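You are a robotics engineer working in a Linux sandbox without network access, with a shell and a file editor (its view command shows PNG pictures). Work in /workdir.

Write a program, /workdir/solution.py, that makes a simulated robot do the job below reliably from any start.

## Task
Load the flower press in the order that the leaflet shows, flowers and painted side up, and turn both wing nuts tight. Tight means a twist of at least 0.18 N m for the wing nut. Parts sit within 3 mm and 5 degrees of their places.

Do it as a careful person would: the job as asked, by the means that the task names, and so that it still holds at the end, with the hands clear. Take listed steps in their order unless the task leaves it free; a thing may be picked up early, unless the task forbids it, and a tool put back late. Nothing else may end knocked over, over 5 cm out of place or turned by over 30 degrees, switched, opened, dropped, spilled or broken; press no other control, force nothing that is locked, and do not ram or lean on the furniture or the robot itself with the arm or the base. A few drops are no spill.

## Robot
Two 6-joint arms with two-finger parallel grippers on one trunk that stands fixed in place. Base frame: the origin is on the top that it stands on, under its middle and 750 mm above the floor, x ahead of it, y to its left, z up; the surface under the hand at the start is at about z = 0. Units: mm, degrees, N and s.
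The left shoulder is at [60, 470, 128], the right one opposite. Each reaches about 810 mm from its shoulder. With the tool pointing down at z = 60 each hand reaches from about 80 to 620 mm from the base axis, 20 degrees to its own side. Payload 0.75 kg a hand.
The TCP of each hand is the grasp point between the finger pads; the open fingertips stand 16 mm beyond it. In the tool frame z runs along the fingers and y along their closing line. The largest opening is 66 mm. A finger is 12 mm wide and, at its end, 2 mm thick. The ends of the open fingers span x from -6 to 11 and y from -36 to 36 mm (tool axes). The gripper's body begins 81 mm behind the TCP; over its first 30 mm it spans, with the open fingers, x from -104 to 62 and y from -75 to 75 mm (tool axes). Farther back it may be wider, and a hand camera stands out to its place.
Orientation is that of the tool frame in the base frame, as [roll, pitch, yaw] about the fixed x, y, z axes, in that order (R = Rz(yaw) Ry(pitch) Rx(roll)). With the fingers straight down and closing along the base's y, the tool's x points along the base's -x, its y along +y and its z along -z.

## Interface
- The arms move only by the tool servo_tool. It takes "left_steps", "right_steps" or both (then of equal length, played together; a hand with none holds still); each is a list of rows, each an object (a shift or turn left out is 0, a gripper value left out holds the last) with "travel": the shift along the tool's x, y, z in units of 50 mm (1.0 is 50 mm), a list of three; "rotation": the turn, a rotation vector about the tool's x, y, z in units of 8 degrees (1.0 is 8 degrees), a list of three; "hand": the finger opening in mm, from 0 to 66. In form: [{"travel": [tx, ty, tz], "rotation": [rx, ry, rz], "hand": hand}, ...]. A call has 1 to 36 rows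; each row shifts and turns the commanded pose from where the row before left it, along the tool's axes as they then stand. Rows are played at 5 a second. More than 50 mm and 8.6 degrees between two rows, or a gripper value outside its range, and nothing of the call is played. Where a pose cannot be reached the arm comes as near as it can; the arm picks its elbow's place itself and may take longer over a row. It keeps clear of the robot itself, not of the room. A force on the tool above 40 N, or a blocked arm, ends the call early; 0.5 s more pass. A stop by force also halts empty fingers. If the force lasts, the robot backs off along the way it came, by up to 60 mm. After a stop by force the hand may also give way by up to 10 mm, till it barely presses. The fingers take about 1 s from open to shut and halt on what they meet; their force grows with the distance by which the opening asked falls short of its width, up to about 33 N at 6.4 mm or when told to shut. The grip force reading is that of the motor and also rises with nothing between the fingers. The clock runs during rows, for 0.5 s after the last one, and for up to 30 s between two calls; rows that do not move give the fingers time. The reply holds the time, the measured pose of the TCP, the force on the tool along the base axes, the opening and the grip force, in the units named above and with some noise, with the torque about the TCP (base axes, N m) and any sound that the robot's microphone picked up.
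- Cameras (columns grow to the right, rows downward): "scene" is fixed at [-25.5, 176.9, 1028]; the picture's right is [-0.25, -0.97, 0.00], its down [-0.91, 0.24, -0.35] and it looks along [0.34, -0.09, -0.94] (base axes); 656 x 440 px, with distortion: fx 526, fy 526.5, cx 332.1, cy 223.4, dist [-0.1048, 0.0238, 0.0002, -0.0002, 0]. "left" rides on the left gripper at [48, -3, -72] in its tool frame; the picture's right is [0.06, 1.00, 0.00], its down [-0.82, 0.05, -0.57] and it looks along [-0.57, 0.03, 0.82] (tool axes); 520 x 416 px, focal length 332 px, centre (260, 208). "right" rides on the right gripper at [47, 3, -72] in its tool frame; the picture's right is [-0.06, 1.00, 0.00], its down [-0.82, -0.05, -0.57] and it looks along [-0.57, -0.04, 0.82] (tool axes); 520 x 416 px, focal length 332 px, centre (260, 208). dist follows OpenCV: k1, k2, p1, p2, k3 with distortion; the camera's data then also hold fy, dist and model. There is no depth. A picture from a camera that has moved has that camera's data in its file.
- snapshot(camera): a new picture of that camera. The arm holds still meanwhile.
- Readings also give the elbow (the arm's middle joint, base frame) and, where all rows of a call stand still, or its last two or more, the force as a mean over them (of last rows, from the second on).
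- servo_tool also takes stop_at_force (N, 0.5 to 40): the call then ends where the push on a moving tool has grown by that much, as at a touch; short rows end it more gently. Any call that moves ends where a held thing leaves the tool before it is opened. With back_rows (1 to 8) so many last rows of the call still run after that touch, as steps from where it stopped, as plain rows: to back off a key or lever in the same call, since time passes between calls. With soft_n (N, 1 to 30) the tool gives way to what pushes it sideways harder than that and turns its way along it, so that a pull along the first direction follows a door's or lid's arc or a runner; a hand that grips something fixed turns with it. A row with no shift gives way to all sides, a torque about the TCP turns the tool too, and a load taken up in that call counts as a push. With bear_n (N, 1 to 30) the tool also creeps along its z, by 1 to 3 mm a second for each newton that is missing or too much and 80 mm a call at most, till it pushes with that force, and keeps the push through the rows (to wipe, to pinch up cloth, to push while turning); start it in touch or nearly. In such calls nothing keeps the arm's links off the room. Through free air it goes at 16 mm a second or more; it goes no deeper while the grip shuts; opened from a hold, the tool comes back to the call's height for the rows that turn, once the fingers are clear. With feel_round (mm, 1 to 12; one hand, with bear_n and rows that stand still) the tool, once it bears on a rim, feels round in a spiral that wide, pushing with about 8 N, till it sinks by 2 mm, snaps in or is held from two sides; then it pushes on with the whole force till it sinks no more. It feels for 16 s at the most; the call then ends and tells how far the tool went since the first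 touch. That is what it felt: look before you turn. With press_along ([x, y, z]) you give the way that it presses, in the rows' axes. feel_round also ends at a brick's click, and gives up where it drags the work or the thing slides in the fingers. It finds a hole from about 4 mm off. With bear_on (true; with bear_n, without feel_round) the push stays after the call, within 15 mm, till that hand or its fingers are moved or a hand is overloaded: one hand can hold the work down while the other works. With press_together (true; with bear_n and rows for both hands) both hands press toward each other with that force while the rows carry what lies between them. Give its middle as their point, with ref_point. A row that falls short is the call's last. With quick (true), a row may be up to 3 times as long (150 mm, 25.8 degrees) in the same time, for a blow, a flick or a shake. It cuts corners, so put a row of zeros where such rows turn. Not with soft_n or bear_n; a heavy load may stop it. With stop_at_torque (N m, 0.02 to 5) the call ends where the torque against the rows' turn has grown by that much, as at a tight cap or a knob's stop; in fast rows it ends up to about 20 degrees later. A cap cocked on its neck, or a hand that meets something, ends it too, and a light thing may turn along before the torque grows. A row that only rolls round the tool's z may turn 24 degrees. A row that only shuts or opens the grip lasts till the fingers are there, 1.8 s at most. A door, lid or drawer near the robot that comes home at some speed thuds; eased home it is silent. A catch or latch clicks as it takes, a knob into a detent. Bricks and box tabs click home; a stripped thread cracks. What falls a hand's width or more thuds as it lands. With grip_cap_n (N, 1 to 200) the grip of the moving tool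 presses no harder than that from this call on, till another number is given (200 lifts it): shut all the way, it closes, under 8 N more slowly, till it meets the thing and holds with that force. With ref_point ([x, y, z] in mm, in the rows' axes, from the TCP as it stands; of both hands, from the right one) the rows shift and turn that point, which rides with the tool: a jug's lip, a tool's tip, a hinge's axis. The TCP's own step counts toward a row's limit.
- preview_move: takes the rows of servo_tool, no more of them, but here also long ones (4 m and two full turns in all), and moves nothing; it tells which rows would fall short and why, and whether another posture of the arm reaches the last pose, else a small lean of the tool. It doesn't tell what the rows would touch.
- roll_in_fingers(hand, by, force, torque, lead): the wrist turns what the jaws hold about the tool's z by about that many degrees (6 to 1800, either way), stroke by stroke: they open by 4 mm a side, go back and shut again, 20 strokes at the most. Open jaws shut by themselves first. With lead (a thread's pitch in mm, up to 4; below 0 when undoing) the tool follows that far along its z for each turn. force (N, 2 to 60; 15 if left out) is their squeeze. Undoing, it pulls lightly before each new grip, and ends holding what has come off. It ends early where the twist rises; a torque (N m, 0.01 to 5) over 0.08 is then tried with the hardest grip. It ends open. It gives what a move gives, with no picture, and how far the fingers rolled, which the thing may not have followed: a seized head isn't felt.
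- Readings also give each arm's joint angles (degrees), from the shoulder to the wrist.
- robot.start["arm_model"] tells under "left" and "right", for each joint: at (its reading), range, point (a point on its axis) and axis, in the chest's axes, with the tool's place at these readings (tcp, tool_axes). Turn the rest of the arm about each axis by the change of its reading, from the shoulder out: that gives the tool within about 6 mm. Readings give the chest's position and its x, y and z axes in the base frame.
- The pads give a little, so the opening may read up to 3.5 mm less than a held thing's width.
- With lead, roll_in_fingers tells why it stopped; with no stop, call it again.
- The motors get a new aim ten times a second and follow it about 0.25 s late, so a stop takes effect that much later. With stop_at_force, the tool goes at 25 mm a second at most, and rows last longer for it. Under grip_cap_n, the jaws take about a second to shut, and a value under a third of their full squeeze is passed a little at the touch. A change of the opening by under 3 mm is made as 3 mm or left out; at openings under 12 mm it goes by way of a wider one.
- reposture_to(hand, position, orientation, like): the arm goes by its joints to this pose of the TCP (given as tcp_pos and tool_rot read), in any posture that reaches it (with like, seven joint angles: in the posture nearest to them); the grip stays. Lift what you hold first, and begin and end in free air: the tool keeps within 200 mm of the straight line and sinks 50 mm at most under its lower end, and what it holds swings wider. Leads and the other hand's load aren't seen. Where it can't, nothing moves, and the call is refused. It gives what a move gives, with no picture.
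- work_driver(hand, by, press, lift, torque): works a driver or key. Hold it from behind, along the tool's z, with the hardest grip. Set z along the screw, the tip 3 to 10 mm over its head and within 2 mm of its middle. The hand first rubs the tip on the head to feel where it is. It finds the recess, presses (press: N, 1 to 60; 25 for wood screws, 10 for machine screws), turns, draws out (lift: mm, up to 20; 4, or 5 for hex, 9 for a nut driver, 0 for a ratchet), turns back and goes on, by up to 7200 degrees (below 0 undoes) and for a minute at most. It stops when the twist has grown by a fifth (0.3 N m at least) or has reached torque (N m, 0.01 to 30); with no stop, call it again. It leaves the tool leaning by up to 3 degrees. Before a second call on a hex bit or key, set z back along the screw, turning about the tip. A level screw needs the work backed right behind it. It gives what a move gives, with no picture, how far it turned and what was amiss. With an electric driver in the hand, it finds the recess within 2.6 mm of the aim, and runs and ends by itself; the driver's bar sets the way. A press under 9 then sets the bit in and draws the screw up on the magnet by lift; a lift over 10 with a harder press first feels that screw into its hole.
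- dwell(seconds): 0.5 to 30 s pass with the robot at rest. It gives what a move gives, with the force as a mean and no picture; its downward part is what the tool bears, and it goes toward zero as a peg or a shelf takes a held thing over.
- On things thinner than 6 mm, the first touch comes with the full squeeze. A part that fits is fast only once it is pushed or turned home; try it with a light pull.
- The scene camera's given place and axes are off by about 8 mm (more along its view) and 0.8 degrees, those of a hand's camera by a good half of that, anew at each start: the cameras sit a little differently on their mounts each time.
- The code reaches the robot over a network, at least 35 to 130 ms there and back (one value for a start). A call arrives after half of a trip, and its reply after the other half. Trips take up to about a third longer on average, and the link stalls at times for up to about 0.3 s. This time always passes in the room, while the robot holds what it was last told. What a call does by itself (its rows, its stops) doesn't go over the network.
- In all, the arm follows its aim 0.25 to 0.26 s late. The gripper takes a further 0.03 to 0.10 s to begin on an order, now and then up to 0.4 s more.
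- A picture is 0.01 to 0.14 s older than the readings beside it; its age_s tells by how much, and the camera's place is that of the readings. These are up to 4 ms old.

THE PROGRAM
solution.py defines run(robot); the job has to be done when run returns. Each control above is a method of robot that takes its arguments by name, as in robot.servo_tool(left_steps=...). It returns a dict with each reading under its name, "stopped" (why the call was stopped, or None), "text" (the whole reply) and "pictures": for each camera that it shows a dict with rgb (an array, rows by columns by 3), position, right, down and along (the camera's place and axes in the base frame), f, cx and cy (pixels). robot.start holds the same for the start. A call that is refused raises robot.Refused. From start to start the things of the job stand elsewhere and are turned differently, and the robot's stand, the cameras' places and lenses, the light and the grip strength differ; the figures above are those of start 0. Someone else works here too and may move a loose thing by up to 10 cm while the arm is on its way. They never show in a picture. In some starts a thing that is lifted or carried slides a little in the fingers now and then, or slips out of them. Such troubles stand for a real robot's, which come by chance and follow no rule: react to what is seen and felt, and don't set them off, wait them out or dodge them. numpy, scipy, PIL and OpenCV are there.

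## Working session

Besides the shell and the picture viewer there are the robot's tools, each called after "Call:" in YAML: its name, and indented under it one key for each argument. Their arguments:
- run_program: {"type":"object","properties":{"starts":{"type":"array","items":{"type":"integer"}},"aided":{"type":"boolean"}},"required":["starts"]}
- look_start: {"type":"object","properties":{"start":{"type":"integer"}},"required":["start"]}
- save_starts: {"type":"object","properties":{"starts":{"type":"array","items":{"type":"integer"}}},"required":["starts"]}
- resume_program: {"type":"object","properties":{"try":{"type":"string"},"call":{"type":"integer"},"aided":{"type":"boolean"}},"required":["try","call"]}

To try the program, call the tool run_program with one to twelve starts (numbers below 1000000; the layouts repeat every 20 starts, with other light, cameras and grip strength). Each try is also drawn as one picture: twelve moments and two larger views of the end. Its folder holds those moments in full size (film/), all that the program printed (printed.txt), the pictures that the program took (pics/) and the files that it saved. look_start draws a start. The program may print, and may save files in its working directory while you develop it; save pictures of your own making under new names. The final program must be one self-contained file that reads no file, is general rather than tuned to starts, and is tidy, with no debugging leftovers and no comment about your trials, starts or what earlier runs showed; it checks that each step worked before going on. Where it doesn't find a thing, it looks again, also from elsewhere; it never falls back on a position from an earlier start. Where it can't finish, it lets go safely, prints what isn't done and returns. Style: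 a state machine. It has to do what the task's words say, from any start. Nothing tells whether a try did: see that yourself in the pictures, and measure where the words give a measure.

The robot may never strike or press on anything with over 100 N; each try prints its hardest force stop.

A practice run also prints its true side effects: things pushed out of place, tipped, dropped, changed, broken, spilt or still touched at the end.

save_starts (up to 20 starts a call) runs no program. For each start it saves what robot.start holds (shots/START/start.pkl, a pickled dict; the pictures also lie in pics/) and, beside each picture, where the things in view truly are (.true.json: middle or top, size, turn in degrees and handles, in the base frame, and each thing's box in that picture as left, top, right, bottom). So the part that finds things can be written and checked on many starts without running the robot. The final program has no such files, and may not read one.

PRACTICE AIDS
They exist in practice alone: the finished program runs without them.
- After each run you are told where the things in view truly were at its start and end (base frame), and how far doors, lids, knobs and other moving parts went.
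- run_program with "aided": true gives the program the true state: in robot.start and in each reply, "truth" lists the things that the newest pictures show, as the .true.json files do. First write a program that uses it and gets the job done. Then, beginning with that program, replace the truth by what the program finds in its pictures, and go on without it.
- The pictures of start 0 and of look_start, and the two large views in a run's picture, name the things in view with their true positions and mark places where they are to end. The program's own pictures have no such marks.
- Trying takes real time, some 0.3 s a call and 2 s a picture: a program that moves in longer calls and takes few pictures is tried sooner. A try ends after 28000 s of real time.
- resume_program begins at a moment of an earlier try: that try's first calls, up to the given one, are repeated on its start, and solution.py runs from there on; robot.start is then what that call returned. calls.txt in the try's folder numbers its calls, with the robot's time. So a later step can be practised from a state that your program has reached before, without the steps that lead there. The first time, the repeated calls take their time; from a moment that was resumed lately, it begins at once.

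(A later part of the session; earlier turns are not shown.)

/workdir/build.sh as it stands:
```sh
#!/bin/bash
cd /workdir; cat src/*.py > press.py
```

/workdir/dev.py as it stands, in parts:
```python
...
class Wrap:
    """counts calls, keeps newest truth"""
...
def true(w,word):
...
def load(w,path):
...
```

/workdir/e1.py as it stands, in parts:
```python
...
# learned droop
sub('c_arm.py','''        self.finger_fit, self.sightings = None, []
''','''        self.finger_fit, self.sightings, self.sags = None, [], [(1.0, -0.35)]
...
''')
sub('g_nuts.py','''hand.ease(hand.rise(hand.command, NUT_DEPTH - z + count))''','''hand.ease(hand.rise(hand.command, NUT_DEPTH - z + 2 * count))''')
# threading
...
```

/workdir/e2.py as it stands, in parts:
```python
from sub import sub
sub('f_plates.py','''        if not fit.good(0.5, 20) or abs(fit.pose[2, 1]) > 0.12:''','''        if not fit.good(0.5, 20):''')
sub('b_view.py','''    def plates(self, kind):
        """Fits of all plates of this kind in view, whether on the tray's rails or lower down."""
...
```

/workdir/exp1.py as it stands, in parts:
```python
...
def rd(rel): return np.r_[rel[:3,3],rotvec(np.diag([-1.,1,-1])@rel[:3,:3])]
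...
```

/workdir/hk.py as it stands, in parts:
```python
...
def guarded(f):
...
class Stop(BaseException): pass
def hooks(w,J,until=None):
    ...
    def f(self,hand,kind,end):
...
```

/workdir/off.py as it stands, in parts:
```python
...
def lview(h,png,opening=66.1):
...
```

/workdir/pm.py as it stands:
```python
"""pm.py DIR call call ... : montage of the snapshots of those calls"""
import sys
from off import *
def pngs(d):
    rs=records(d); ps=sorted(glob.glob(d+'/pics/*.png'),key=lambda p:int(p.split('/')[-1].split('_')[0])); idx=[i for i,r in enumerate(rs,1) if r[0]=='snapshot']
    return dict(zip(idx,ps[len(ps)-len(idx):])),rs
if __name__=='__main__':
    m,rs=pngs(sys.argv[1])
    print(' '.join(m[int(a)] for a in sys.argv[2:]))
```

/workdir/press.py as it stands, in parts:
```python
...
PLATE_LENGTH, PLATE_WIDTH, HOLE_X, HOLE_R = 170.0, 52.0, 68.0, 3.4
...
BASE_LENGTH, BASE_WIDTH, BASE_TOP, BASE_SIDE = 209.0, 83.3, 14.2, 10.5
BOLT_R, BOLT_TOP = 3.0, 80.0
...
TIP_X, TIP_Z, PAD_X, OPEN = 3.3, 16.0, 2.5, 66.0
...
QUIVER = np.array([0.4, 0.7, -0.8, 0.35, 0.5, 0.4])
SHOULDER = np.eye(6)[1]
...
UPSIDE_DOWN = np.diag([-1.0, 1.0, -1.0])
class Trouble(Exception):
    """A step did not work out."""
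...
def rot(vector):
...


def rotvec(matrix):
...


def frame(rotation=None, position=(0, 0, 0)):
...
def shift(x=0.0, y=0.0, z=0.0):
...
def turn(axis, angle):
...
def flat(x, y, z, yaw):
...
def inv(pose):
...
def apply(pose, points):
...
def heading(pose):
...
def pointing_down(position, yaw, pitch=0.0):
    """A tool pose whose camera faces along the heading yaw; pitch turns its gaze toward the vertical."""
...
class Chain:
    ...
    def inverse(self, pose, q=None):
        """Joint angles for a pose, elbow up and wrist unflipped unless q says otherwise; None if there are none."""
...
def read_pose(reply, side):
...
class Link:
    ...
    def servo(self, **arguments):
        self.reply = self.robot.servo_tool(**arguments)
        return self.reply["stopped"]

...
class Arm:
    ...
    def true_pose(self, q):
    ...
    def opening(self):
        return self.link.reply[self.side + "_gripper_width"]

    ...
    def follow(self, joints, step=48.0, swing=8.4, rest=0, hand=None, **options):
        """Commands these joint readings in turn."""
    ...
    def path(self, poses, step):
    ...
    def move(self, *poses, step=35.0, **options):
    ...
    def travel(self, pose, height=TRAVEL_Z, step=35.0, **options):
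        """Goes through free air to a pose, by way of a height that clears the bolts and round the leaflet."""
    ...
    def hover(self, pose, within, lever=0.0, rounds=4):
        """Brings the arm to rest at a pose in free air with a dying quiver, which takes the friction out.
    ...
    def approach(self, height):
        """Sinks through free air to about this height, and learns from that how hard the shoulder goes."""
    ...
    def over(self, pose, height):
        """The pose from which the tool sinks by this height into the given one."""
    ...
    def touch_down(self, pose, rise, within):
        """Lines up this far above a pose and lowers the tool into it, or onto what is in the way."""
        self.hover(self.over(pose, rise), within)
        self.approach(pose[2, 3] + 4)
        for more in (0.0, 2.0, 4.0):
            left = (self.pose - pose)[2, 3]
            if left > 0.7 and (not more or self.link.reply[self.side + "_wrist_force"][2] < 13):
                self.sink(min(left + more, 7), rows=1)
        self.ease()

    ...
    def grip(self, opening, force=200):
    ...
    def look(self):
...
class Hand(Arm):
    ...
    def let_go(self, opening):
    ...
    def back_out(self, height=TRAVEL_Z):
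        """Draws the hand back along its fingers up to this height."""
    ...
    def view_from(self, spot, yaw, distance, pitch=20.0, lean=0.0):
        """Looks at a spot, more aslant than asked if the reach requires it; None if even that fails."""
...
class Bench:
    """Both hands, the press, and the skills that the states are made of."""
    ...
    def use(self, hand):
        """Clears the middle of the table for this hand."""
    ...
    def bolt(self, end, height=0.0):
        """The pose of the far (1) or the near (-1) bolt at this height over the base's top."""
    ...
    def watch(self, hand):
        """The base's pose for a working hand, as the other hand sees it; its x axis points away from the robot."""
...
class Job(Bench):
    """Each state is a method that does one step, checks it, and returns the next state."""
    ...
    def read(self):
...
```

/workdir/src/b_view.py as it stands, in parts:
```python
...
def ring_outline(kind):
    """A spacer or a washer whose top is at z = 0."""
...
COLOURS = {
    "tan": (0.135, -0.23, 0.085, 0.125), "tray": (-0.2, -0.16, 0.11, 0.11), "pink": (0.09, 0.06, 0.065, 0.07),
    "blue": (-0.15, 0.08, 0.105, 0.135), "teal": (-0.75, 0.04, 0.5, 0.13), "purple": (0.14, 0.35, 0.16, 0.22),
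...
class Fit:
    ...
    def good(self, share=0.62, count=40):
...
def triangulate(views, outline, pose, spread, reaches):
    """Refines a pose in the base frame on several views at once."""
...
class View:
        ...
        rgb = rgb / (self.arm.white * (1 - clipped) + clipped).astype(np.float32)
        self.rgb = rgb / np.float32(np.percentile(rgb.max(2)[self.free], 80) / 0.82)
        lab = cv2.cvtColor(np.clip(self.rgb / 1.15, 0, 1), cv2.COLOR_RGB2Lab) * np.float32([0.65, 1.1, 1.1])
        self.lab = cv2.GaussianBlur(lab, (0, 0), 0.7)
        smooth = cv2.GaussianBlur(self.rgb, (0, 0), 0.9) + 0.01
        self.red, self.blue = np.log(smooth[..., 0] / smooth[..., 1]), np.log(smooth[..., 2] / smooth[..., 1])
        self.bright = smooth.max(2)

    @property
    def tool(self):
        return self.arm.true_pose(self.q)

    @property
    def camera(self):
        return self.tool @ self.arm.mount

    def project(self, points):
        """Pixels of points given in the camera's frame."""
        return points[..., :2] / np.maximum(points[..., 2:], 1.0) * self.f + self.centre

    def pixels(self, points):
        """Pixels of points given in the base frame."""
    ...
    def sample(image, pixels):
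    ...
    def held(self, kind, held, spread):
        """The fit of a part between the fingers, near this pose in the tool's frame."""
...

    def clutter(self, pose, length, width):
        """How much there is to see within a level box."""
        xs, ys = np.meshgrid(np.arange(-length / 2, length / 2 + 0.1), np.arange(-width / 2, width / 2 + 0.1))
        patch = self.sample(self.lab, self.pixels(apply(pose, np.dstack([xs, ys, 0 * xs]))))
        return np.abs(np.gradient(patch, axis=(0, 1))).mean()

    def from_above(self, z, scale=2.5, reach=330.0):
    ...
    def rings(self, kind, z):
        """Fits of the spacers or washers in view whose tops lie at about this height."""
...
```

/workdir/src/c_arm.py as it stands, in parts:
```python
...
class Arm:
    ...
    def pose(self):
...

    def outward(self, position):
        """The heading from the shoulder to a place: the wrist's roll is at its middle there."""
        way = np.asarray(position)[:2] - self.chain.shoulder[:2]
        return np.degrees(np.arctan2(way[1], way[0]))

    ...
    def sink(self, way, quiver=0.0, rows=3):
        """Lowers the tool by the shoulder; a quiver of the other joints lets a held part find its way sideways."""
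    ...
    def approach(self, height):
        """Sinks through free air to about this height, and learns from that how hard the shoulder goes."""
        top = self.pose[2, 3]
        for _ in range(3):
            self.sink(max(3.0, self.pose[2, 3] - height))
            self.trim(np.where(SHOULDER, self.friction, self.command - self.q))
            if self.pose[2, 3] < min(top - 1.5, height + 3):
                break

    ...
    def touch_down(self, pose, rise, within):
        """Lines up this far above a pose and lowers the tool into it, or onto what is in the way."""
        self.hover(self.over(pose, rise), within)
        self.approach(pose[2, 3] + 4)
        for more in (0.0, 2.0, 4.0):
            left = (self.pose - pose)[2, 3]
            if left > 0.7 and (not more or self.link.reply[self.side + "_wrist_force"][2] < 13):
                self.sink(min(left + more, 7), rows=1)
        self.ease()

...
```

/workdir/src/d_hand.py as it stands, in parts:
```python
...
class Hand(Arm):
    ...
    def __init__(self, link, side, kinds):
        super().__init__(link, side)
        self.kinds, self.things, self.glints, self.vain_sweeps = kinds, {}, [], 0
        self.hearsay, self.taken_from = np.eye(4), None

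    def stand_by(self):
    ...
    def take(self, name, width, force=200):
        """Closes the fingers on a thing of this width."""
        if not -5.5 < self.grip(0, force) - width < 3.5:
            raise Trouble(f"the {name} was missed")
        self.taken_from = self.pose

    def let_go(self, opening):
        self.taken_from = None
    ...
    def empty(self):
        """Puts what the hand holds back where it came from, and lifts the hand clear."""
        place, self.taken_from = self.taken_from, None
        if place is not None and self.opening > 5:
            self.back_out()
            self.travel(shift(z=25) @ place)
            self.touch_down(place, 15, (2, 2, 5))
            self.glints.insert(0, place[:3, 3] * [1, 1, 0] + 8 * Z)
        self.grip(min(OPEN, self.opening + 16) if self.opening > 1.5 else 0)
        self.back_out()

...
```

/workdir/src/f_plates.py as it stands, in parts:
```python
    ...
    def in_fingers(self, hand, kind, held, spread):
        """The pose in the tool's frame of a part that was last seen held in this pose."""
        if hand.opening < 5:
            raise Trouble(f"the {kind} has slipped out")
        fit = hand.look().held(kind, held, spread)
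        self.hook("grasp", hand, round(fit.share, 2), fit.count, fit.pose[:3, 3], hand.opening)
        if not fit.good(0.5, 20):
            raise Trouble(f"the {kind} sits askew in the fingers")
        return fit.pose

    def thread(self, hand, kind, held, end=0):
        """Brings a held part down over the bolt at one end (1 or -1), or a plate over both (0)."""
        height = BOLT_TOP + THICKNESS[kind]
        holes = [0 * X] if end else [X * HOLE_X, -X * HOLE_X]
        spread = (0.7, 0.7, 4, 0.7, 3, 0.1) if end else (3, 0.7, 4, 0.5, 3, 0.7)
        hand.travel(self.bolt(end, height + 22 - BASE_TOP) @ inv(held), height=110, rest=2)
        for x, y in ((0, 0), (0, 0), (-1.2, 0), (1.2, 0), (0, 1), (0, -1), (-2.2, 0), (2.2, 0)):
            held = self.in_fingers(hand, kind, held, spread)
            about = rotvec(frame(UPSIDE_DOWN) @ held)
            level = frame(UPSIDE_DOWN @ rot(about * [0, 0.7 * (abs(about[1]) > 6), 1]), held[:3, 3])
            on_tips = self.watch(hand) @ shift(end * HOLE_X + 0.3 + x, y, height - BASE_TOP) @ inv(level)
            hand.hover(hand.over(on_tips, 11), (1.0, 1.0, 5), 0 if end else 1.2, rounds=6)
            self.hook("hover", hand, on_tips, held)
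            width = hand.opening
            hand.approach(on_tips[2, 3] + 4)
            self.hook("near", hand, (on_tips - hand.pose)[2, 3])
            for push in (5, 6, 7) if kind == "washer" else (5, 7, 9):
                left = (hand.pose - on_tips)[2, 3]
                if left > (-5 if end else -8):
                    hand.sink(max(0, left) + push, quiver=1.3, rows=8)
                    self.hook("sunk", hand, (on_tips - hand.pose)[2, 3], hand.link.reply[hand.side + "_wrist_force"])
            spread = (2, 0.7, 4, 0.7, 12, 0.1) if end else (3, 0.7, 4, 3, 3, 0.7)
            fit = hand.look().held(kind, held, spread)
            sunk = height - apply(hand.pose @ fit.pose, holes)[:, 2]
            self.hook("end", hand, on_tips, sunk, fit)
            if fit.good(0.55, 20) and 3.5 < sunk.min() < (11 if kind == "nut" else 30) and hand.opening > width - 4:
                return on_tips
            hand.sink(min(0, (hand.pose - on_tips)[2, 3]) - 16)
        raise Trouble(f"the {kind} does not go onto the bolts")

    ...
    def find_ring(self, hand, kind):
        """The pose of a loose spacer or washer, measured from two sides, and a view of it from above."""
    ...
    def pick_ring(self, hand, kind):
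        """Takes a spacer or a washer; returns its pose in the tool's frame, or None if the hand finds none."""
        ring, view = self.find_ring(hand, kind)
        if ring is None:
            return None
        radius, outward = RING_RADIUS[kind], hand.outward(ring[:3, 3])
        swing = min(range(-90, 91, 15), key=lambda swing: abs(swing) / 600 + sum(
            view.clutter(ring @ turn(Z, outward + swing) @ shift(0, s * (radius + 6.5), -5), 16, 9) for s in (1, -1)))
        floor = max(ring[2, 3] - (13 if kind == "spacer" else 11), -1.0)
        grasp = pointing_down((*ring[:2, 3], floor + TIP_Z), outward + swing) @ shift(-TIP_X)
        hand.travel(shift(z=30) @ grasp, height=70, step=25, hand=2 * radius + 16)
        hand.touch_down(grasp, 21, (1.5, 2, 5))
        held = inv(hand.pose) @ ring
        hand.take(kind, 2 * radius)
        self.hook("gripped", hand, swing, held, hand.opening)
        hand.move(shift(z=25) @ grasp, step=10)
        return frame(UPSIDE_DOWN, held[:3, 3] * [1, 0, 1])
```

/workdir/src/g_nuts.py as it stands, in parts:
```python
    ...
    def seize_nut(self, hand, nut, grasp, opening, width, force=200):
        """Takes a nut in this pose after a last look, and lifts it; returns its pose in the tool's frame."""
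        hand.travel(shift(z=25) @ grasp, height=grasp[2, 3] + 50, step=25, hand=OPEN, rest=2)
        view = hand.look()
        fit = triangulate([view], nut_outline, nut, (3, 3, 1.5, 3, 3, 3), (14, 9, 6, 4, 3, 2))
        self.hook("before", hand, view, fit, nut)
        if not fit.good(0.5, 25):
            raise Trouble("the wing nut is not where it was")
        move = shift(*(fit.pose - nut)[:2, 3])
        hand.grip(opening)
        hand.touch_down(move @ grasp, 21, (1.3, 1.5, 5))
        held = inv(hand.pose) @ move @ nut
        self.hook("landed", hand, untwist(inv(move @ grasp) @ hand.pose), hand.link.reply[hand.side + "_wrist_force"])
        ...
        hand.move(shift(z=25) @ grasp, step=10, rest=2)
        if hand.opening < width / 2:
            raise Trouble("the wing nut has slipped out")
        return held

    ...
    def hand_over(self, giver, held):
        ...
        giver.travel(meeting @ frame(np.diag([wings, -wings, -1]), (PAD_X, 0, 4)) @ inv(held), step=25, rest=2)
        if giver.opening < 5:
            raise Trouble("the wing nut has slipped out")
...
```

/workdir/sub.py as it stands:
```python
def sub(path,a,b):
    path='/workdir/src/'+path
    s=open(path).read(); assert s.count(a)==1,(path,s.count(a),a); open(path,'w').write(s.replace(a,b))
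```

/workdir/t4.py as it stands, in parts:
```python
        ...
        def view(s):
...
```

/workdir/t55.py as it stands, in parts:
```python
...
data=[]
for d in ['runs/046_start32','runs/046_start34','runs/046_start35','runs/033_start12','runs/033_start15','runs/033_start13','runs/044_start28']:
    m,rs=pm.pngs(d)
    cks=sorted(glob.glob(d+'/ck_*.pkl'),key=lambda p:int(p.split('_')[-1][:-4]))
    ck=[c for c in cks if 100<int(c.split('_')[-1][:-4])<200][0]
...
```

View /workdir/v/m.png

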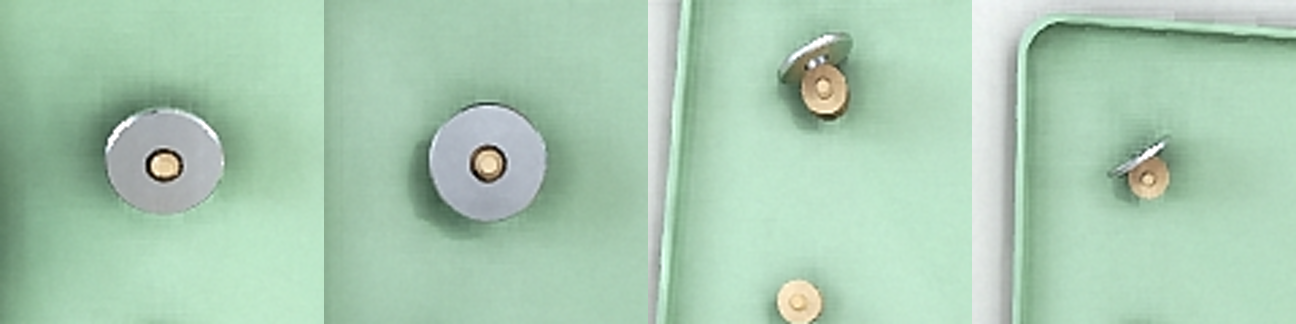

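```bash
cd /workdir && python3 - <<'E'
from sub import sub
sub('b_view.py','"tan": (0.135, -0.23, 0.085, 0.125)','"tan": (0.12, -0.23, 0.1, 0.125)')
from off import *
import pm
ims=[]
for d,ck,side,cs,a,b in(('046_start35',None,'left',(269,271),272,280),('046_start37',None,'left',None,286,296)):
    d='runs/'+d; m,rs=pm.pngs(d)
    cks=sorted(glob.glob(d+'/ck_*.pkl'),key=lambda p:int(p.split('_')[-1][:-4]))
    J=load(None,[c for c in cks if int(c.split('_')[-1][:-4])<a][-1]); h=getattr(J,side)
    cs=[c for c in m if c<a+3][-2:]
    print(d,cs,[(t['centre'],t['tilt']) for t in rs[cs[-1]-1][2]['truth'] if 'spacer' in t['name']])
    for c in cs: ims.append(cv2.resize(cv2.imread(m[c])[40:240,160:360],None,fx=1.6,fy=1.6,interpolation=cv2.INTER_CUBIC))
    for c in range(a,b):
        if rs[c-1][0]!='servo_tool': continue
        q=h.chain.inverse(read_pose(rs[c-1][2],side),h.q); P_=h.true_pose(q)
        print(c,apply(P_,[TIP_X,0,TIP_Z]),round(heading(P_)),rs[c-1][2][side+'_wrist_force'],rs[c-1][2][side+'_gripper_width'])
cv2.imwrite('v/m.png',np.hstack(ims))
E
grep -B3 "TROUBLE" runs/046_start35/out.txt | cut -c1-220;  grep -B3 "TROUBLE" runs/046_start37/out.txt | cut -c1-220; grep -B6 "TROUBLE 889" runs/046_start36/out.txt | cut -c1-220
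```

```text
runs/046_start35 [269, 271] [([345.0, 402.0, 7.0], 0), ([414.0, 402.0, 7.0], 0)]
272 [416.81 397.61  38.81] 169 [0.6, 0.2, 2.9] 36.0
273 [421.16 396.48  24.63] 169 [-1.2, 0.7, 0.3] 36.0
274 [420.68 400.09  21.95] 169 [-0.8, 0.0, -0.2] 36.0
275 [416.09 400.89   6.36] 169 [-3.5, 0.3, 3.8] 36.0
276 [416.13 400.86   6.18] 169 [-9.1, 2.5, 14.7] 36.0
277 [416.13 400.86   6.28] 169 [-2.9, 1.1, 4.5] 36.0
278 [416.57 398.5    6.3 ] 170 [0.7, -1.6, 1.9] 22.2
279 [411.82 400.77  18.49] 170 [0.7, -0.5, -8.4] 21.8
runs/046_start37 [286, 288] [([392.0, 359.0, 12.0], 0)]
287 [390.36 357.85  84.44] 161 [1.0, 0.3, 3.0] 66.1
289 [388.25 356.96  43.09] 102 [0.1, 0.0, 3.2] 36.0
290 [395.05 355.94  27.07] 101 [1.9, -0.7, 0.2] 36.0
291 [392.93 357.61  24.86] 101 [4.3, -0.9, -0.7] 36.0
292 [387.68 359.53   7.55] 101 [-6.1, 0.6, 0.4] 36.0
293 [386.28 359.89   3.93] 101 [-4.9, 2.3, 2.2] 36.0
294 [385.85 360.02   4.04] 101 [-2.6, 1.5, -2.0] 36.0
295 [386.06 359.88   4.23] 101 [0.0, -0.1, -0.2] 0.0
STATE fit_part ('spacer', 1) t 522 call 264 real 798 [277.55  -3.53  -8.01] [([276.0, -1.0, 41.0], -8.0, 0)]
  ring [414.59 400.46  15.27   0.     0.7 ] 0.99 150.0 [[345.0, 402.0, 7.0], [414.0, 402.0, 7.0]]
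  gripped 0 [ 4.65 -0.71  7.  ] 22.2
TROUBLE 558 call 280 fit_part the spacer has slipped out None
--
  pass 818 [-0.75  0.37 -0.51 -5.58  0.46 -1.65] in tool [ 4.16  0.41  4.71 -5.66  0.57 -1.61] 0.95 39.0 10.9
  held 828 [ 5.1  -0.52  4.89 -4.87 -0.2  -1.12] 0.95 53.0 [([359.0, -453.0, 12.0], 111.0, 90), ([261.0, 22.0, 124.0], -92.0, 5)]
STATE fit_nut ('nut', 1) t 828 call 430 real 1241 [278.66  -3.1   -7.51] [([276.0, 0.0, 41.0], -8.0, 0)]
TROUBLE 838 call 432 fit_nut the left hand cannot reach [351. -12. 123.] None
  ringcheck board 0.88 80.0 board [-1.65 -0.3   0.77]
STATE fit_part ('spacer', 1) t 570 call 281 real 856 [273.77  -0.85   0.39] [([279.0, 0.0, 41.0], 0.0, 0)]
  ring [387.14 358.79  16.88   0.     0.62] 1.0 152.0 [[392.0, 359.0, 12.0]]
TROUBLE 596 call 295 fit_part the spacer was missed None
--
  gripped 12.5 [ 1.62  9.86 11.56] 12.4
STATE pass_nut ('nut', 1) t 846 call 439 real 1251 [274.55  -2.09   0.95] [([280.0, -1.0, 41.0], 1.0, 0)]
  pass 854 [ 1.09 -1.33  2.39 20.94 20.21  2.27] in tool [   4.02    0.96   48.31   32.68  -31.93 -172.03] 0.83 25.0 12.4
TROUBLE 854 call 442 pass_nut the left hand cannot reach [ 270. -121.  110.] None
  nut 861 [ 361.96 -392.12    8.65  120.78   76.71   24.81] 0.79 125.0 [([361.0, -398.0, 9.0], 121.0, 77), ([350.0, -12.0, 85.0], -90.0, 0)]
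  room 861 [ 351.51 -396.88    5.94] 0.04917746443089431 0.36764322916666664 0.0
  before 866 [ 0.49 -0.66 -0.86] 0.84 59.0
  landed 882 [-0.84  4.86 -8.33 -0.8  -0.02 -0.37] [-1.8, -0.6, 8.9]
  gripped 12.5 [ 3.31  6.4  17.7 ] 11.3
STATE pass_nut ('nut', -1) t 885 call 466 real 1355 [273.68 -11.47   1.7 ] [([282.0, -13.0, 41.0], -179.0, 0)]
TROUBLE 889 call 467 pass_nut the right arm was stopped on its way stopped in row 13 (right hand): the held thing left the tool; the commanded pose is now the measured one
```

View /workdir/v/m.png

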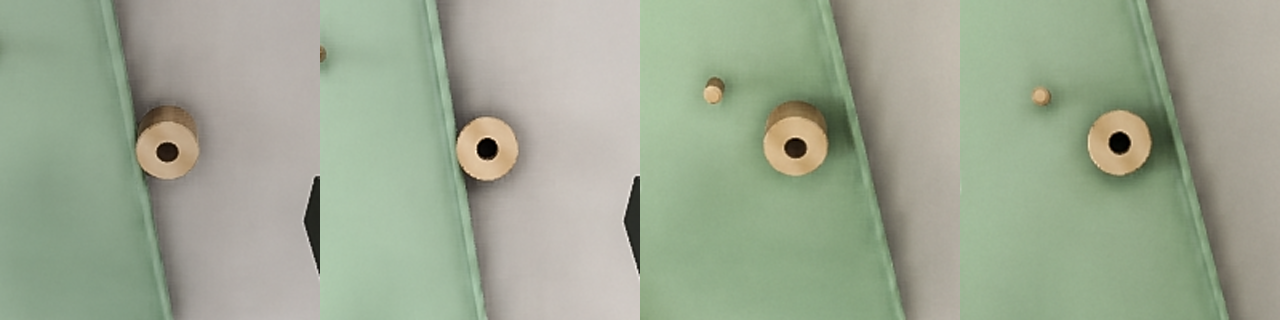

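```bash
cd /workdir
python3 - <<'E'
from sub import sub
# force-aware approach
sub('c_arm.py','''    def outward(self, position):''','''    @property
    def upthrust(self):
        return self.link.reply[self.side + "_wrist_force"][2]

    def outward(self, position):''')
sub('c_arm.py','''            self.sink(max(3.0, self.pose[2, 3] - height))
''','''            self.sink(max(3.0, self.pose[2, 3] - height))
            if self.upthrust > 9:
                break
''')
sub('c_arm.py','''            if left > 0.7 and (not more or self.link.reply[self.side + "_wrist_force"][2] < 13):''','''            if left > 0.7 and self.upthrust < 13:''')
# only put back what is still held
sub('d_hand.py','''        self.hearsay, self.taken_from = np.eye(4), None
''','''        self.hearsay, self.taken_from, self.width = np.eye(4), None, 0.0
''')
sub('d_hand.py','''        self.taken_from = self.pose

''','''        self.taken_from, self.width = self.pose, width

    @property
    def holds(self):
        """Whether the thing last taken is still between the fingers."""
        return self.taken_from is not None and self.opening > max(self.width - 7, 7)

''')
sub('d_hand.py','''        place, self.taken_from = self.taken_from, None
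        if place is not None and self.opening > 5:
''','''        place, self.taken_from = self.taken_from if self.holds else None, None
        if place is not None:
''')
sub('f_plates.py','''        if hand.opening < 5:
            raise Trouble(f"the {kind} has slipped out")''','''        if not hand.holds:
            raise Trouble(f"the {kind} has slipped out")''')
sub('g_nuts.py','if hand.opening < width / 2:','if not hand.holds:')
sub('g_nuts.py','if giver.opening < 5:','if not giver.holds:')
sub('f_plates.py','''            width = hand.opening
''','')
sub('f_plates.py','''                if left > (-5 if end else -8):
''','''                if left > (-5 if end else -8) and hand.holds:
''')
sub('f_plates.py','''            spread = (2, 0.7, 4, 0.7, 12, 0.1) if end''','''            if not hand.holds:
                raise Trouble(f"the {kind} has slipped out")
            spread = (2, 0.7, 4, 0.7, 12, 0.1) if end''')
sub('f_plates.py',''' and hand.opening > width - 4:''',''':''')
sub('f_plates.py','''height + 22 - BASE_TOP) @ inv(held), height=110''','''height + 22 - BASE_TOP) @ inv(frame(UPSIDE_DOWN, held[:3, 3])), height=110''')
# closing line of a ring grasp
sub('b_view.py','''    def clutter(self, pose, length, width):
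        """How much there is to see within a level box."""
        xs, ys = np.meshgrid(np.arange(-length / 2, length / 2 + 0.1), np.arange(-width / 2, width / 2 + 0.1))
        patch = self.sample(self.lab, self.pixels(apply(pose, np.dstack([xs, ys, 0 * xs]))))
        return np.abs(np.gradient(patch, axis=(0, 1))).mean()
''','''    def patch(self, pose, length, width):
        xs, ys = np.meshgrid(np.arange(-length / 2, length / 2 + 0.1), np.arange(-width / 2, width / 2 + 0.1))
        return self.sample(self.lab, self.pixels(apply(pose, np.dstack([xs, ys, 0 * xs]))))

    def clutter(self, pose, length, width):
        """How much there is to see within a level box."""
        return np.abs(np.gradient(self.patch(pose, length, width), axis=(0, 1))).mean()

    def crowding(self, pose, width):
        """How far from plain and alike the ground is where two fingers would close on a thing of this width."""
        sides = [pose @ shift(0, s * (width / 2 + 6.5)) for s in (1, -1)]
        hues = np.vstack([self.patch(side, 16, 9) for side in sides])[..., 1:]
        return sum(self.clutter(side, 16, 9) for side in sides) + 0.3 * hues.std((0, 1)).sum()
''')
sub('f_plates.py','''        swing = min(range(-90, 91, 15), key=lambda swing: abs(swing) / 600 + sum(
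            view.clutter(ring @ turn(Z, outward + swing) @ shift(0, s * (radius + 6.5), -5), 16, 9) for s in (1, -1)))
''','''        swing = min(range(-90, 91, 15),
                    key=lambda swing: abs(swing) / 600 + view.crowding(ring @ flat(0, 0, -5, outward + swing), 2 * radius))
''')
E
./build.sh; python3 - <<'E'
from off import *
import pm,re
for d in sorted(glob.glob('runs/04[46]_*')):
    m,rs=pm.pngs(d); txt=open(d+'/out.txt').read().split('\n')
    for i,l in enumerate(txt):
        g=re.match(r"STATE fit_part \('spacer', (-?1)\) t \d+ call (\d+)",l)
        if not g or not txt[i+1].startswith('  ring'): continue
        c=int(g[2]); J=load(None,f'{d}/ck_{c}.pkl'); h=J.left
        ring=shift(*[float(x) for x in txt[i+1].split('[')[1].split(']')[0].split()[:3]])
        c2=next(k for k in range(c,c+60) if rs[k][0]=='servo_tool' and (rs[k][1].get('left_steps') or [{}])[0].get('hand')==36)
        v=lview(h,m[max(k for k in m if k<=c2)]); o=h.outward(ring[:3,3])
        sc=[abs(s)/600+v.crowding(ring@flat(0,0,-5,o+s),20) for s in range(-90,91,15)]
        print(d[5:],ring[:3,3],txt[i+2].split('[')[0],'new',int(np.argmin(sc))*15-90,np.array(sc).round(1))
E
```

```text
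044_start28 [334.51 347.22  17.38]   gripped 45  new -45 [1.2 1.1 1.1 1.1 1.3 2.7 2.4 2.7 1.5 1.2 1.1 1.1 1.2]
044_start28 [332.82 384.84  17.37]   gripped -60  new -60 [1.6 1.3 1.3 1.4 2.5 3.4 4.  4.1 4.3 4.2 3.7 2.8 1.6]
044_start29 [384.67 400.49  13.53] TROUBLE 617 call 311 fit_part the spacer was missed None new -75 [1.2 1.1 1.1 1.3 2.2 3.  3.5 3.6 3.5 2.9 2.  1.2 1.2]
044_start29 [384.68 400.56  13.1 ]   gripped -60  new -60 [1.2 1.1 1.1 1.1 2.1 2.9 3.5 3.5 3.3 2.7 1.9 1.3 1.2]
044_start29 [389.54 401.26  13.04]   gripped -60  new -60 [1.1 1.1 1.1 1.1 1.8 2.5 3.1 3.4 3.  2.5 1.7 1.2 1.1]
044_start29 [304.53 340.55  18.72]   gripped 15  new 45 [1.3 1.3 1.2 1.2 1.1 1.2 1.1 1.1 1.1 1.1 1.2 1.2 1.3]
044_start29 [301.17 340.69  18.84]   gripped 0  new -30 [1.2 1.2 1.2 1.1 1.1 1.1 1.1 1.2 1.1 1.1 1.2 1.2 1.2]
044_start30 [388.28 371.6   17.32]   gripped -75  new -75 [1.6 1.3 2.2 3.5 4.2 4.4 4.2 4.2 4.4 4.5 4.  3.1 1.6]
044_start30 [298.   353.45  18.16]   gripped 0  new -60 [1.1 1.1 1.1 1.1 1.1 1.2 1.2 1.2 1.1 1.1 1.1 1.1 1.1]
044_start31 [286.85 501.33  12.77] TROUBLE 601 call 301 fit_part the spacer was missed None new -75 [1.2 1.1 1.2 1.2 1.3 1.3 1.3 1.4 1.4 1.4 1.3 1.2 1.2]
044_start31 [334.07 449.19  18.28]   gripped 0  new -75 [1.3 1.2 1.2 1.3 1.3 1.4 1.3 1.3 2.  1.7 1.7 1.9 1.3]
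044_start31 [195.48 508.04  13.33]   gripped 0  new -75 [1.  1.  1.  1.1 1.2 1.3 1.3 1.3 1.2 1.1 1.1 1.  1. ]
046_start32 [294.49 399.56  18.1 ]   gripped 0  new 30 [1.2 1.1 1.1 1.1 1.2 1.2 1.1 1.1 1.  1.  1.1 1.1 1.2]
046_start32 [335.69 380.91  18.15]   gripped 0  new 15 [1.2 1.2 1.1 1.1 1.1 1.  0.9 0.9 0.9 1.  1.1 1.2 1.2]
046_start33 [297.55 449.21  18.03]   gripped 0  new -15 [1.1 1.1 1.1 1.1 1.1 1.1 1.1 1.1 1.1 1.2 1.2 1.2 1.1]
046_start33 [375.11 499.27  13.69]   gripped 0  new -90 [1.7 3.5 4.3 4.8 4.6 4.3 4.2 4.6 4.9 4.7 4.1 2.9 1.7]
046_start34 [333.73 382.8   18.02]   gripped -60  new -60 [1.3 1.1 1.1 1.4 2.6 3.4 3.8 3.8 3.9 3.6 3.  2.1 1.3]
046_start34 [292.83 358.15  18.18]   gripped 15  new 30 [1.2 1.1 1.1 1.1 1.1 1.1 1.  1.  1.  1.  1.1 1.1 1.2]
046_start35 [414.59 400.46  15.27]   gripped 0  new -75 [3.  1.7 3.3 3.9 4.2 3.9 3.5 3.5 3.8 4.2 4.3 3.8 3. ]
046_start35 [345.06 406.4   13.94]   gripped -45  new -60 [1.  0.9 0.8 0.8 0.9 1.  1.  1.  1.  1.  1.  1.  1. ]
046_start35 [434.   486.74  15.06]   gripped 0  new 0 [0.8 0.8 0.8 0.7 0.7 0.7 0.7 0.7 0.8 0.8 0.8 0.8 0.8]
046_start36 [278.17 414.79  16.82]   gripped 0  new -75 [1.  1.  1.  1.  1.1 1.2 1.2 1.2 1.1 1.1 1.1 1.  1. ]
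046_start36 [330.33 434.2   17.08]   gripped -60  new -75 [1.1 1.1 1.1 1.2 1.3 1.4 1.4 1.4 1.4 1.3 1.2 1.1 1.1]
046_start37 [387.14 358.79  16.88] TROUBLE 596 call 295 fit_part the spacer was missed None new -60 [1.2 1.1 1.1 1.2 1.6 2.3 2.6 3.  2.9 2.6 2.  1.5 1.2]
046_start37 [286.63 336.36  17.52]   gripped 15  new -60 [1.3 1.2 1.2 1.2 1.2 1.3 1.3 1.3 1.3 1.3 1.3 1.3 1.3]
046_start37 [379.46 273.17  16.98]   gripped -45  new -60 [4.9 2.8 1.6 1.6 3.8 5.2 6.  6.3 6.4 6.6 6.5 6.  4.9]
```

```bash
cd /workdir && python3 - <<'E'
from sub import sub
sub('f_plates.py','abs(swing) / 600 + view.crowding','abs(swing) / 250 + view.crowding')
E
./build.sh; cat > ex3.py <<'E'
from hk import *
def wt(w,h,near):
    t=[t for t in true(w,'washer') if np.linalg.norm(np.array(t[0])-near)<40]
    return t[0] if t else None
def quiver(h,size,rows,**k):
    c=h.command
    h.follow([c+size*(-1)**i*QUIVER*(1-SHOULDER) for i in range(rows)]+[c],**k)
def peg_trial(w,J,h,ring,how,dy,lift=False):
    o=h.outward(ring[:3,3]); tips=ring[2,3]-(11 if how=='old' else 8)
    grasp=pointing_down((*ring[:2,3],tips+TIP_Z),o)@shift(-TIP_X,dy)
    if h.pose[2,3]>60: h.travel(shift(z=30)@grasp,height=70,step=25,hand=37.6)
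    else: h.move(shift(z=22)@grasp,step=12,hand=37.6)
    h.touch_down(grasp,21,(1.5,1.2,5))
    held=inv(h.pose)@ring; F=h.upthrust; t0=w.t; p0=h.pose
    if how=='soft':
        a=h.grip(0,5); quiver(h,1.0,6); b=h.opening; c=h.grip(0,18)
    elif how=='cap': a=b=h.grip(0,8); c=h.grip(0,18)
    else: a=b=c=h.grip(0,200)
    h.taken_from,h.width=h.pose,21.6
    v=h.look()
    pr('PEG',how,dy,'held',held[:3,3],'F',F,'w',a,b,c,'moved',(inv(p0)@h.pose)[:3,3],'dt',round(w.t-t0,1),wt(w,h,ring[:3,3]))
    ok=c>18.5
    if not(lift and ok): h.let_go(37.6)
    return ok,frame(UPSIDE_DOWN,(inv(h.pose)@ring)[:3,3]*[1,0,1])
def bolt_trial(w,J,h,held,dx,dy,qv):
    end=-1; height=BOLT_TOP+2
    held=J.in_fingers(h,'washer',held,(2,.7,4,.7,12,.1))
    about=rotvec(frame(UPSIDE_DOWN)@held)
    level=frame(UPSIDE_DOWN@rot(about*[0,.7*(abs(about[1])>6),1]),held[:3,3])
    on=J.watch(h)@shift(end*HOLE_X+.3,0,height-BASE_TOP)@inv(level)
    h.hover(h.over(shift(dx,dy)@on,11),(1.,1.,5),0,rounds=3)
    miss=(h.pose-h.over(on,11))[:2,3]
    h.approach(on[2,3]+4); o=[]
    for push in(5,6):
        left=(h.pose-on)[2,3]
        if left>-4 and h.holds:
            h.sink(max(0,left)+push,quiver=qv,rows=8 if qv else 5); o.append((round((on-h.pose)[2,3],1),h.upthrust,h.opening))
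    fit=h.look().held('washer',held,(2,.7,4,6,12,.1))
    pr('BOLT',qv,(dx,dy),'miss',miss,'sunk',o,'fit',round(fit.share,2),rd(fit.pose)[:5],wt(w,h,on[:3,3]))
    if not h.holds: return None
    h.sink(min(0,(h.pose-on)[2,3])-16)
    return held
def flat_trials(w,J,h,spot):
    for press,cap in((3,200),(3,12),(8,12),(8,200),(0,12),(0,200)):
        views=[h.view_from(spot,h.outward(spot),170,p) for p in(-5,20)]
        near=[f for f in views[1].rings('washer',2) if f.good(.5,25)]
        if not near: pr('FLAT not seen',true(w,'washer')); return
        fit=triangulate(views,ring_outline('washer'),shift(*near[0].pose[:3,3]),(5,5,5,1,1,.1),(9,6,4,3,3)); ring=shift(*fit.pose[:3,3]); spot=ring[:3,3]
        grasp=pointing_down((*ring[:2,3],ring[2,3]-2.5+TIP_Z),h.outward(spot))@shift(-TIP_X)
        h.travel(shift(z=30)@grasp,height=70,step=25,hand=34.)
        h.touch_down(grasp,15,(1.5,2,5))
        if press: h.sink(press,rows=2)
        F=h.upthrust; held=inv(h.pose)@ring
        a=h.grip(0,cap); h.move(shift(z=25)@grasp,step=10,rest=2); b=h.opening; 
        h.travel(shift(0,60,90)@grasp,rest=2); h.look(); c=h.opening; t=wt(w,h,h.pose[:3,3])
        pr('FLAT',press,cap,spot,round(fit.share,2),'held',held[:3,3],'F',F,'w',a,b,c,t)
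        if c>15: h.travel(shift(z=25)@grasp); h.touch_down(shift(z=1.5)@grasp,15,(3,3,5))
        h.let_go(40); h.back_out(70)
def exp(robot):
    w=Wrap(robot); J=Job(w); hooks(w,J,lambda s,J:s=='fit_part')
    try: J.run(J.survey)
    except Stop: pass
    Bench.hook=staticmethod(lambda *a:None)
    h=J.use(J.right); rng=np.random.default_rng(int(abs(robot.start['left_tcp_pos'][0]*10)))
    ring,_=J.find_ring(h,'washer'); ok,held=peg_trial(w,J,h,ring,'soft',0,True)
    if ok:
        h.move(shift(z=25)@h.pose,step=10)
        h.travel(J.bolt(-1,BOLT_TOP+24-BASE_TOP)@inv(held),height=110,rest=2)
        try:
            for r in(0,0,1.2,2.2):
                for qv in rng.permutation([0,.6,1.3]):
                    a=rng.integers(4)*np.pi/2
                    if held is not None: held=bolt_trial(w,J,h,held,round(r*np.cos(a),1),round(r*np.sin(a),1),qv)
        except Trouble as e: pr('T',e)
        if h.holds:
            p=pointing_down((150,-230,14),0); h.travel(shift(z=25)@p); h.touch_down(shift(z=4)@p,15,(3,3,5))
        h.let_go(40); h.back_out()
        try: flat_trials(w,J,h,np.array([147.,-230,2]))
        except Trouble as e: pr('T',e)
    ring,_=J.find_ring(h,'washer')
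    for dy in(0,1.5,-1.5,2.5,-2.5,3.5,-3.5):
        for how in('soft','cap','full'):
            if not peg_trial(w,J,h,ring,how,dy)[0]: h.back_out(); return
    h.back_out()
E
cat > solution.py <<'E'
import sys; sys.path.insert(0,'/workdir')
from ex3 import *
run=guarded(exp)
E
python3 -c "import solution"
```

```text
(no output)
```

Call:
run_program:
  starts: [32,34,29,33]
  aided: true

```text
start 32: the program ran to its end; ended at 649 s after 396 calls; force stops 0; side effects: none; picture: runs/047_start32/film.png
truly, at the start (base frame, mm): flower press base middle [350.0, 10.0, 41.0], turned 46.0 degrees; corrugated card middle [229.0, 277.0, 16.0], turned -97.0 degrees; lavender blotter middle [395.0, -320.0, 16.0], turned -91.0 degrees; corrugated card middle [303.0, 267.0, 16.0], turned -98.0 degrees; fern blotter middle [245.0, -320.0, 16.0], turned -90.0 degrees; corrugated card middle [378.0, 256.0, 16.0], turned -99.0 degrees; daisy blotter middle [319.0, -320.0, 16.0], turned -89.0 degrees; corrugated card middle [451.0, 246.0, 16.0], turned -100.0 degrees; painted top board middle [469.0, -320.0, 19.0], turned -90.0 degrees; bobbin spacer middle [299.0, 399.0, 12.0], turned -98.0 degrees; bobbin spacer middle [341.0, 380.0, 12.0], turned -121.0 degrees; wing nut middle [344.0, -503.0, 12.0], turned -112.0 degrees; wing nut middle [539.0, -329.0, 7.0], turned -64.0 degrees; card tray middle [345.0, 296.0, 7.0], turned -98.0 degrees; blotter tray middle [357.0, -355.0, 9.0], turned -90.0 degrees; press leaflet middle [630.0, -50.0, 133.0], turned -90.0 degrees
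truly, at the end (base frame, mm): flower press base middle [274.0, 2.0, 41.0], turned 5.0 degrees; corrugated card middle [229.0, 277.0, 16.0], turned -97.0 degrees; lavender blotter middle [397.0, -320.0, 16.0], turned -91.0 degrees; corrugated card middle [303.0, 267.0, 16.0], turned -98.0 degrees; fern blotter middle [247.0, -320.0, 16.0], turned -90.0 degrees; corrugated card middle [378.0, 256.0, 16.0], turned -99.0 degrees; daisy blotter middle [321.0, -320.0, 16.0], turned -89.0 degrees; corrugated card middle [451.0, 246.0, 16.0], turned -100.0 degrees; painted top board middle [471.0, -320.0, 19.0], turned -90.0 degrees; bobbin spacer middle [299.0, 399.0, 12.0], turned -98.0 degrees; washer middle [250.0, -451.0, 15.0], turned -106.0 degrees; bobbin spacer middle [341.0, 380.0, 12.0], turned -121.0 degrees; washer middle [193.0, 1.0, 26.0], turned 177.0 degrees; wing nut middle [343.0, -506.0, 10.0], turned -122.0 degrees; wing nut middle [539.0, -329.0, 7.0], turned -64.0 degrees; blotter tray middle [359.0, -355.0, 9.0], turned -90.0 degrees

start 34: the program ran to its end; ended at 668 s after 373 calls; force stops 0; side effects: none; picture: runs/047_start34/film.png
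truly, at the start (base frame, mm): flower press base middle [322.0, -85.0, 41.0], turned 44.0 degrees; corrugated card middle [242.0, 226.0, 16.0], turned -89.0 degrees; lavender blotter middle [391.0, -328.0, 16.0], turned -95.0 degrees; corrugated card middle [316.0, 226.0, 16.0], turned -90.0 degrees; fern blotter middle [242.0, -318.0, 16.0], turned -94.0 degrees; corrugated card middle [392.0, 226.0, 16.0], turned -91.0 degrees; daisy blotter middle [315.0, -323.0, 16.0], turned -93.0 degrees; corrugated card middle [466.0, 226.0, 16.0], turned -92.0 degrees; painted top board middle [465.0, -333.0, 19.0], turned -94.0 degrees; bobbin spacer middle [294.0, 356.0, 12.0], turned -90.0 degrees; washer middle [235.0, -448.0, 15.0], turned -94.0 degrees; bobbin spacer middle [335.0, 380.0, 12.0], turned -105.0 degrees; washer middle [290.0, -451.0, 15.0], turned -94.0 degrees; wing nut middle [330.0, -481.0, 12.0], turned -99.0 degrees; wing nut middle [598.0, -316.0, 6.0], turned 98.0 degrees; card tray middle [354.0, 261.0, 7.0], turned -90.0 degrees
truly, at the end (base frame, mm): flower press base middle [267.0, -9.0, 41.0], turned -4.0 degrees; corrugated card middle [242.0, 226.0, 16.0], turned -89.0 degrees; lavender blotter middle [393.0, -329.0, 16.0], turned -94.0 degrees; corrugated card middle [316.0, 226.0, 16.0], turned -90.0 degrees; fern blotter middle [243.0, -320.0, 16.0], turned -93.0 degrees; corrugated card middle [392.0, 226.0, 16.0], turned -91.0 degrees; daisy blotter middle [317.0, -324.0, 16.0], turned -92.0 degrees; corrugated card middle [466.0, 226.0, 16.0], turned -92.0 degrees; painted top board middle [467.0, -333.0, 19.0], turned -93.0 degrees; bobbin spacer middle [294.0, 356.0, 12.0], turned -90.0 degrees; washer middle [239.0, -449.0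, 15.0], turned -106.0 degrees; bobbin spacer middle [335.0, 380.0, 12.0], turned -105.0 degrees; washer middle [129.0, 68.0, 1.0], turned 88.0 degrees; wing nut middle [334.0, -483.0, 12.0], turned -98.0 degrees; wing nut middle [598.0, -316.0, 6.0], turned 98.0 degrees; blotter tray middle [353.0, -361.0, 9.0], turned -93.0 degrees

start 29: the program ran to its end; ended at 617 s after 378 calls; force stops 0; side effects: none; picture: runs/047_start29/film.png
truly, at the start (base frame, mm): flower press base middle [295.0, -61.0, 41.0], turned 151.0 degrees; corrugated card middle [243.0, 210.0, 16.0], turned -88.0 degrees; lavender blotter middle [398.0, -297.0, 16.0], turned -92.0 degrees; corrugated card middle [317.0, 210.0, 16.0], turned -89.0 degrees; fern blotter middle [248.0, -295.0, 16.0], turned -91.0 degrees; corrugated card middle [393.0, 211.0, 16.0], turned -90.0 degrees; daisy blotter middle [322.0, -296.0, 16.0], turned -90.0 degrees; corrugated card middle [467.0, 212.0, 16.0], turned -91.0 degrees; painted top board middle [472.0, -298.0, 19.0], turned -91.0 degrees; bobbin spacer middle [294.0, 340.0, 12.0], turned -89.0 degrees; washer middle [248.0, -425.0, 15.0], turned -91.0 degrees; bobbin spacer middle [374.0, 400.0, 7.0], turned 81.0 degrees; washer middle [303.0, -426.0, 15.0], turned -91.0 degrees; wing nut middle [378.0, -425.0, 15.0], turned -11.0 degrees; card tray middle [355.0, 246.0, 7.0], turned -89.0 degrees; blotter tray middle [359.0, -331.0, 9.0], turned -91.0 degrees
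truly, at the end (base frame, mm): flower press base middle [256.0, 2.0, 41.0], turned 175.0 degrees; corrugated card middle [243.0, 210.0, 16.0], turned -88.0 degrees; lavender blotter middle [400.0, -297.0, 16.0], turned -91.0 degrees; corrugated card middle [317.0, 210.0, 16.0], turned -89.0 degrees; fern blotter middle [250.0, -297.0, 16.0], turned -90.0 degrees; corrugated card middle [393.0, 211.0, 16.0], turned -90.0 degrees; daisy blotter middle [324.0, -297.0, 16.0], turned -89.0 degrees; corrugated card middle [467.0, 212.0, 16.0], turned -91.0 degrees; painted top board middle [474.0, -297.0, 19.0], turned -90.0 degrees; bobbin spacer middle [294.0, 340.0, 12.0], turned -89.0 degrees; washer middle [252.0, -426.0, 15.0], turned -97.0 degrees; bobbin spacer middle [374.0, 400.0, 7.0], turned 81.0 degrees; wing nut middle [382.0, -425.0, 15.0], turned -10.0 degrees; wing nut middle [527.0, -444.0, 8.0], turned -153.0 degrees; blotter tray middle [362.0, -332.0, 9.0], turned -90.0 degrees; card tray middle [355.0, 246.0, 7.0], turned -89.0 degrees

start 33: the program ran to its end; ended at 646 s after 379 calls; force stops 0; side effects: none; picture: runs/047_start33/film.png
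truly, at the start (base frame, mm): flower press base middle [339.0, 128.0, 41.0], turned 20.0 degrees; corrugated card middle [245.0, 320.0, 16.0], turned -89.0 degrees; lavender blotter middle [395.0, -220.0, 16.0], turned -91.0 degrees; corrugated card middle [319.0, 320.0, 16.0], turned -89.0 degrees; fern blotter middle [245.0, -220.0, 16.0], turned -90.0 degrees; corrugated card middle [395.0, 320.0, 16.0], turned -91.0 degrees; daisy blotter middle [319.0, -220.0, 16.0], turned -89.0 degrees; corrugated card middle [469.0, 320.0, 16.0], turned -91.0 degrees; painted top board middle [469.0, -220.0, 19.0], turned -90.0 degrees; bobbin spacer middle [297.0, 450.0, 12.0], turned -90.0 degrees; washer middle [247.0, -350.0, 15.0], turned -90.0 degrees; bobbin spacer middle [374.0, 500.0, 7.0], turned -114.0 degrees; washer middle [302.0, -350.0, 15.0], turned -90.0 degrees; wing nut middle [396.0, -340.0, 12.0], turned -171.0 degrees; wing nut middle [607.0, -357.0, 6.0], turned -57.0 degrees; blotter tray middle [357.0, -255.0, 9.0], turned -90.0 degrees
truly, at the end (base frame, mm): flower press base middle [266.0, 3.0, 41.0], turned 7.0 degrees; corrugated card middle [245.0, 320.0, 16.0], turned -89.0 degrees; lavender blotter middle [397.0, -220.0, 16.0], turned -90.0 degrees; corrugated card middle [319.0, 320.0, 16.0], turned -89.0 degrees; fern blotter middle [247.0, -222.0, 16.0], turned -89.0 degrees; corrugated card middle [395.0, 320.0, 16.0], turned -91.0 degrees; daisy blotter middle [321.0, -221.0, 16.0], turned -88.0 degrees; corrugated card middle [469.0, 320.0, 16.0], turned -91.0 degrees; painted top board middle [471.0, -220.0, 19.0], turned -90.0 degrees; washer middle [51.0, 36.0, 1.0], turned 161.0 degrees; washer middle [306.0, -352.0,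 15.0], turned -85.0 degrees; wing nut middle [401.0, -340.0, 12.0], turned -170.0 degrees; wing nut middle [607.0, -357.0, 6.0], turned -57.0 degrees; blotter tray middle [359.0, -256.0, 9.0], turned -89.0 degrees; card tray middle [357.0, 355.0, 7.0], turned -90.0 degrees; press leaflet middle [631.0, 66.0, 133.0], turned -92.0 degrees
```

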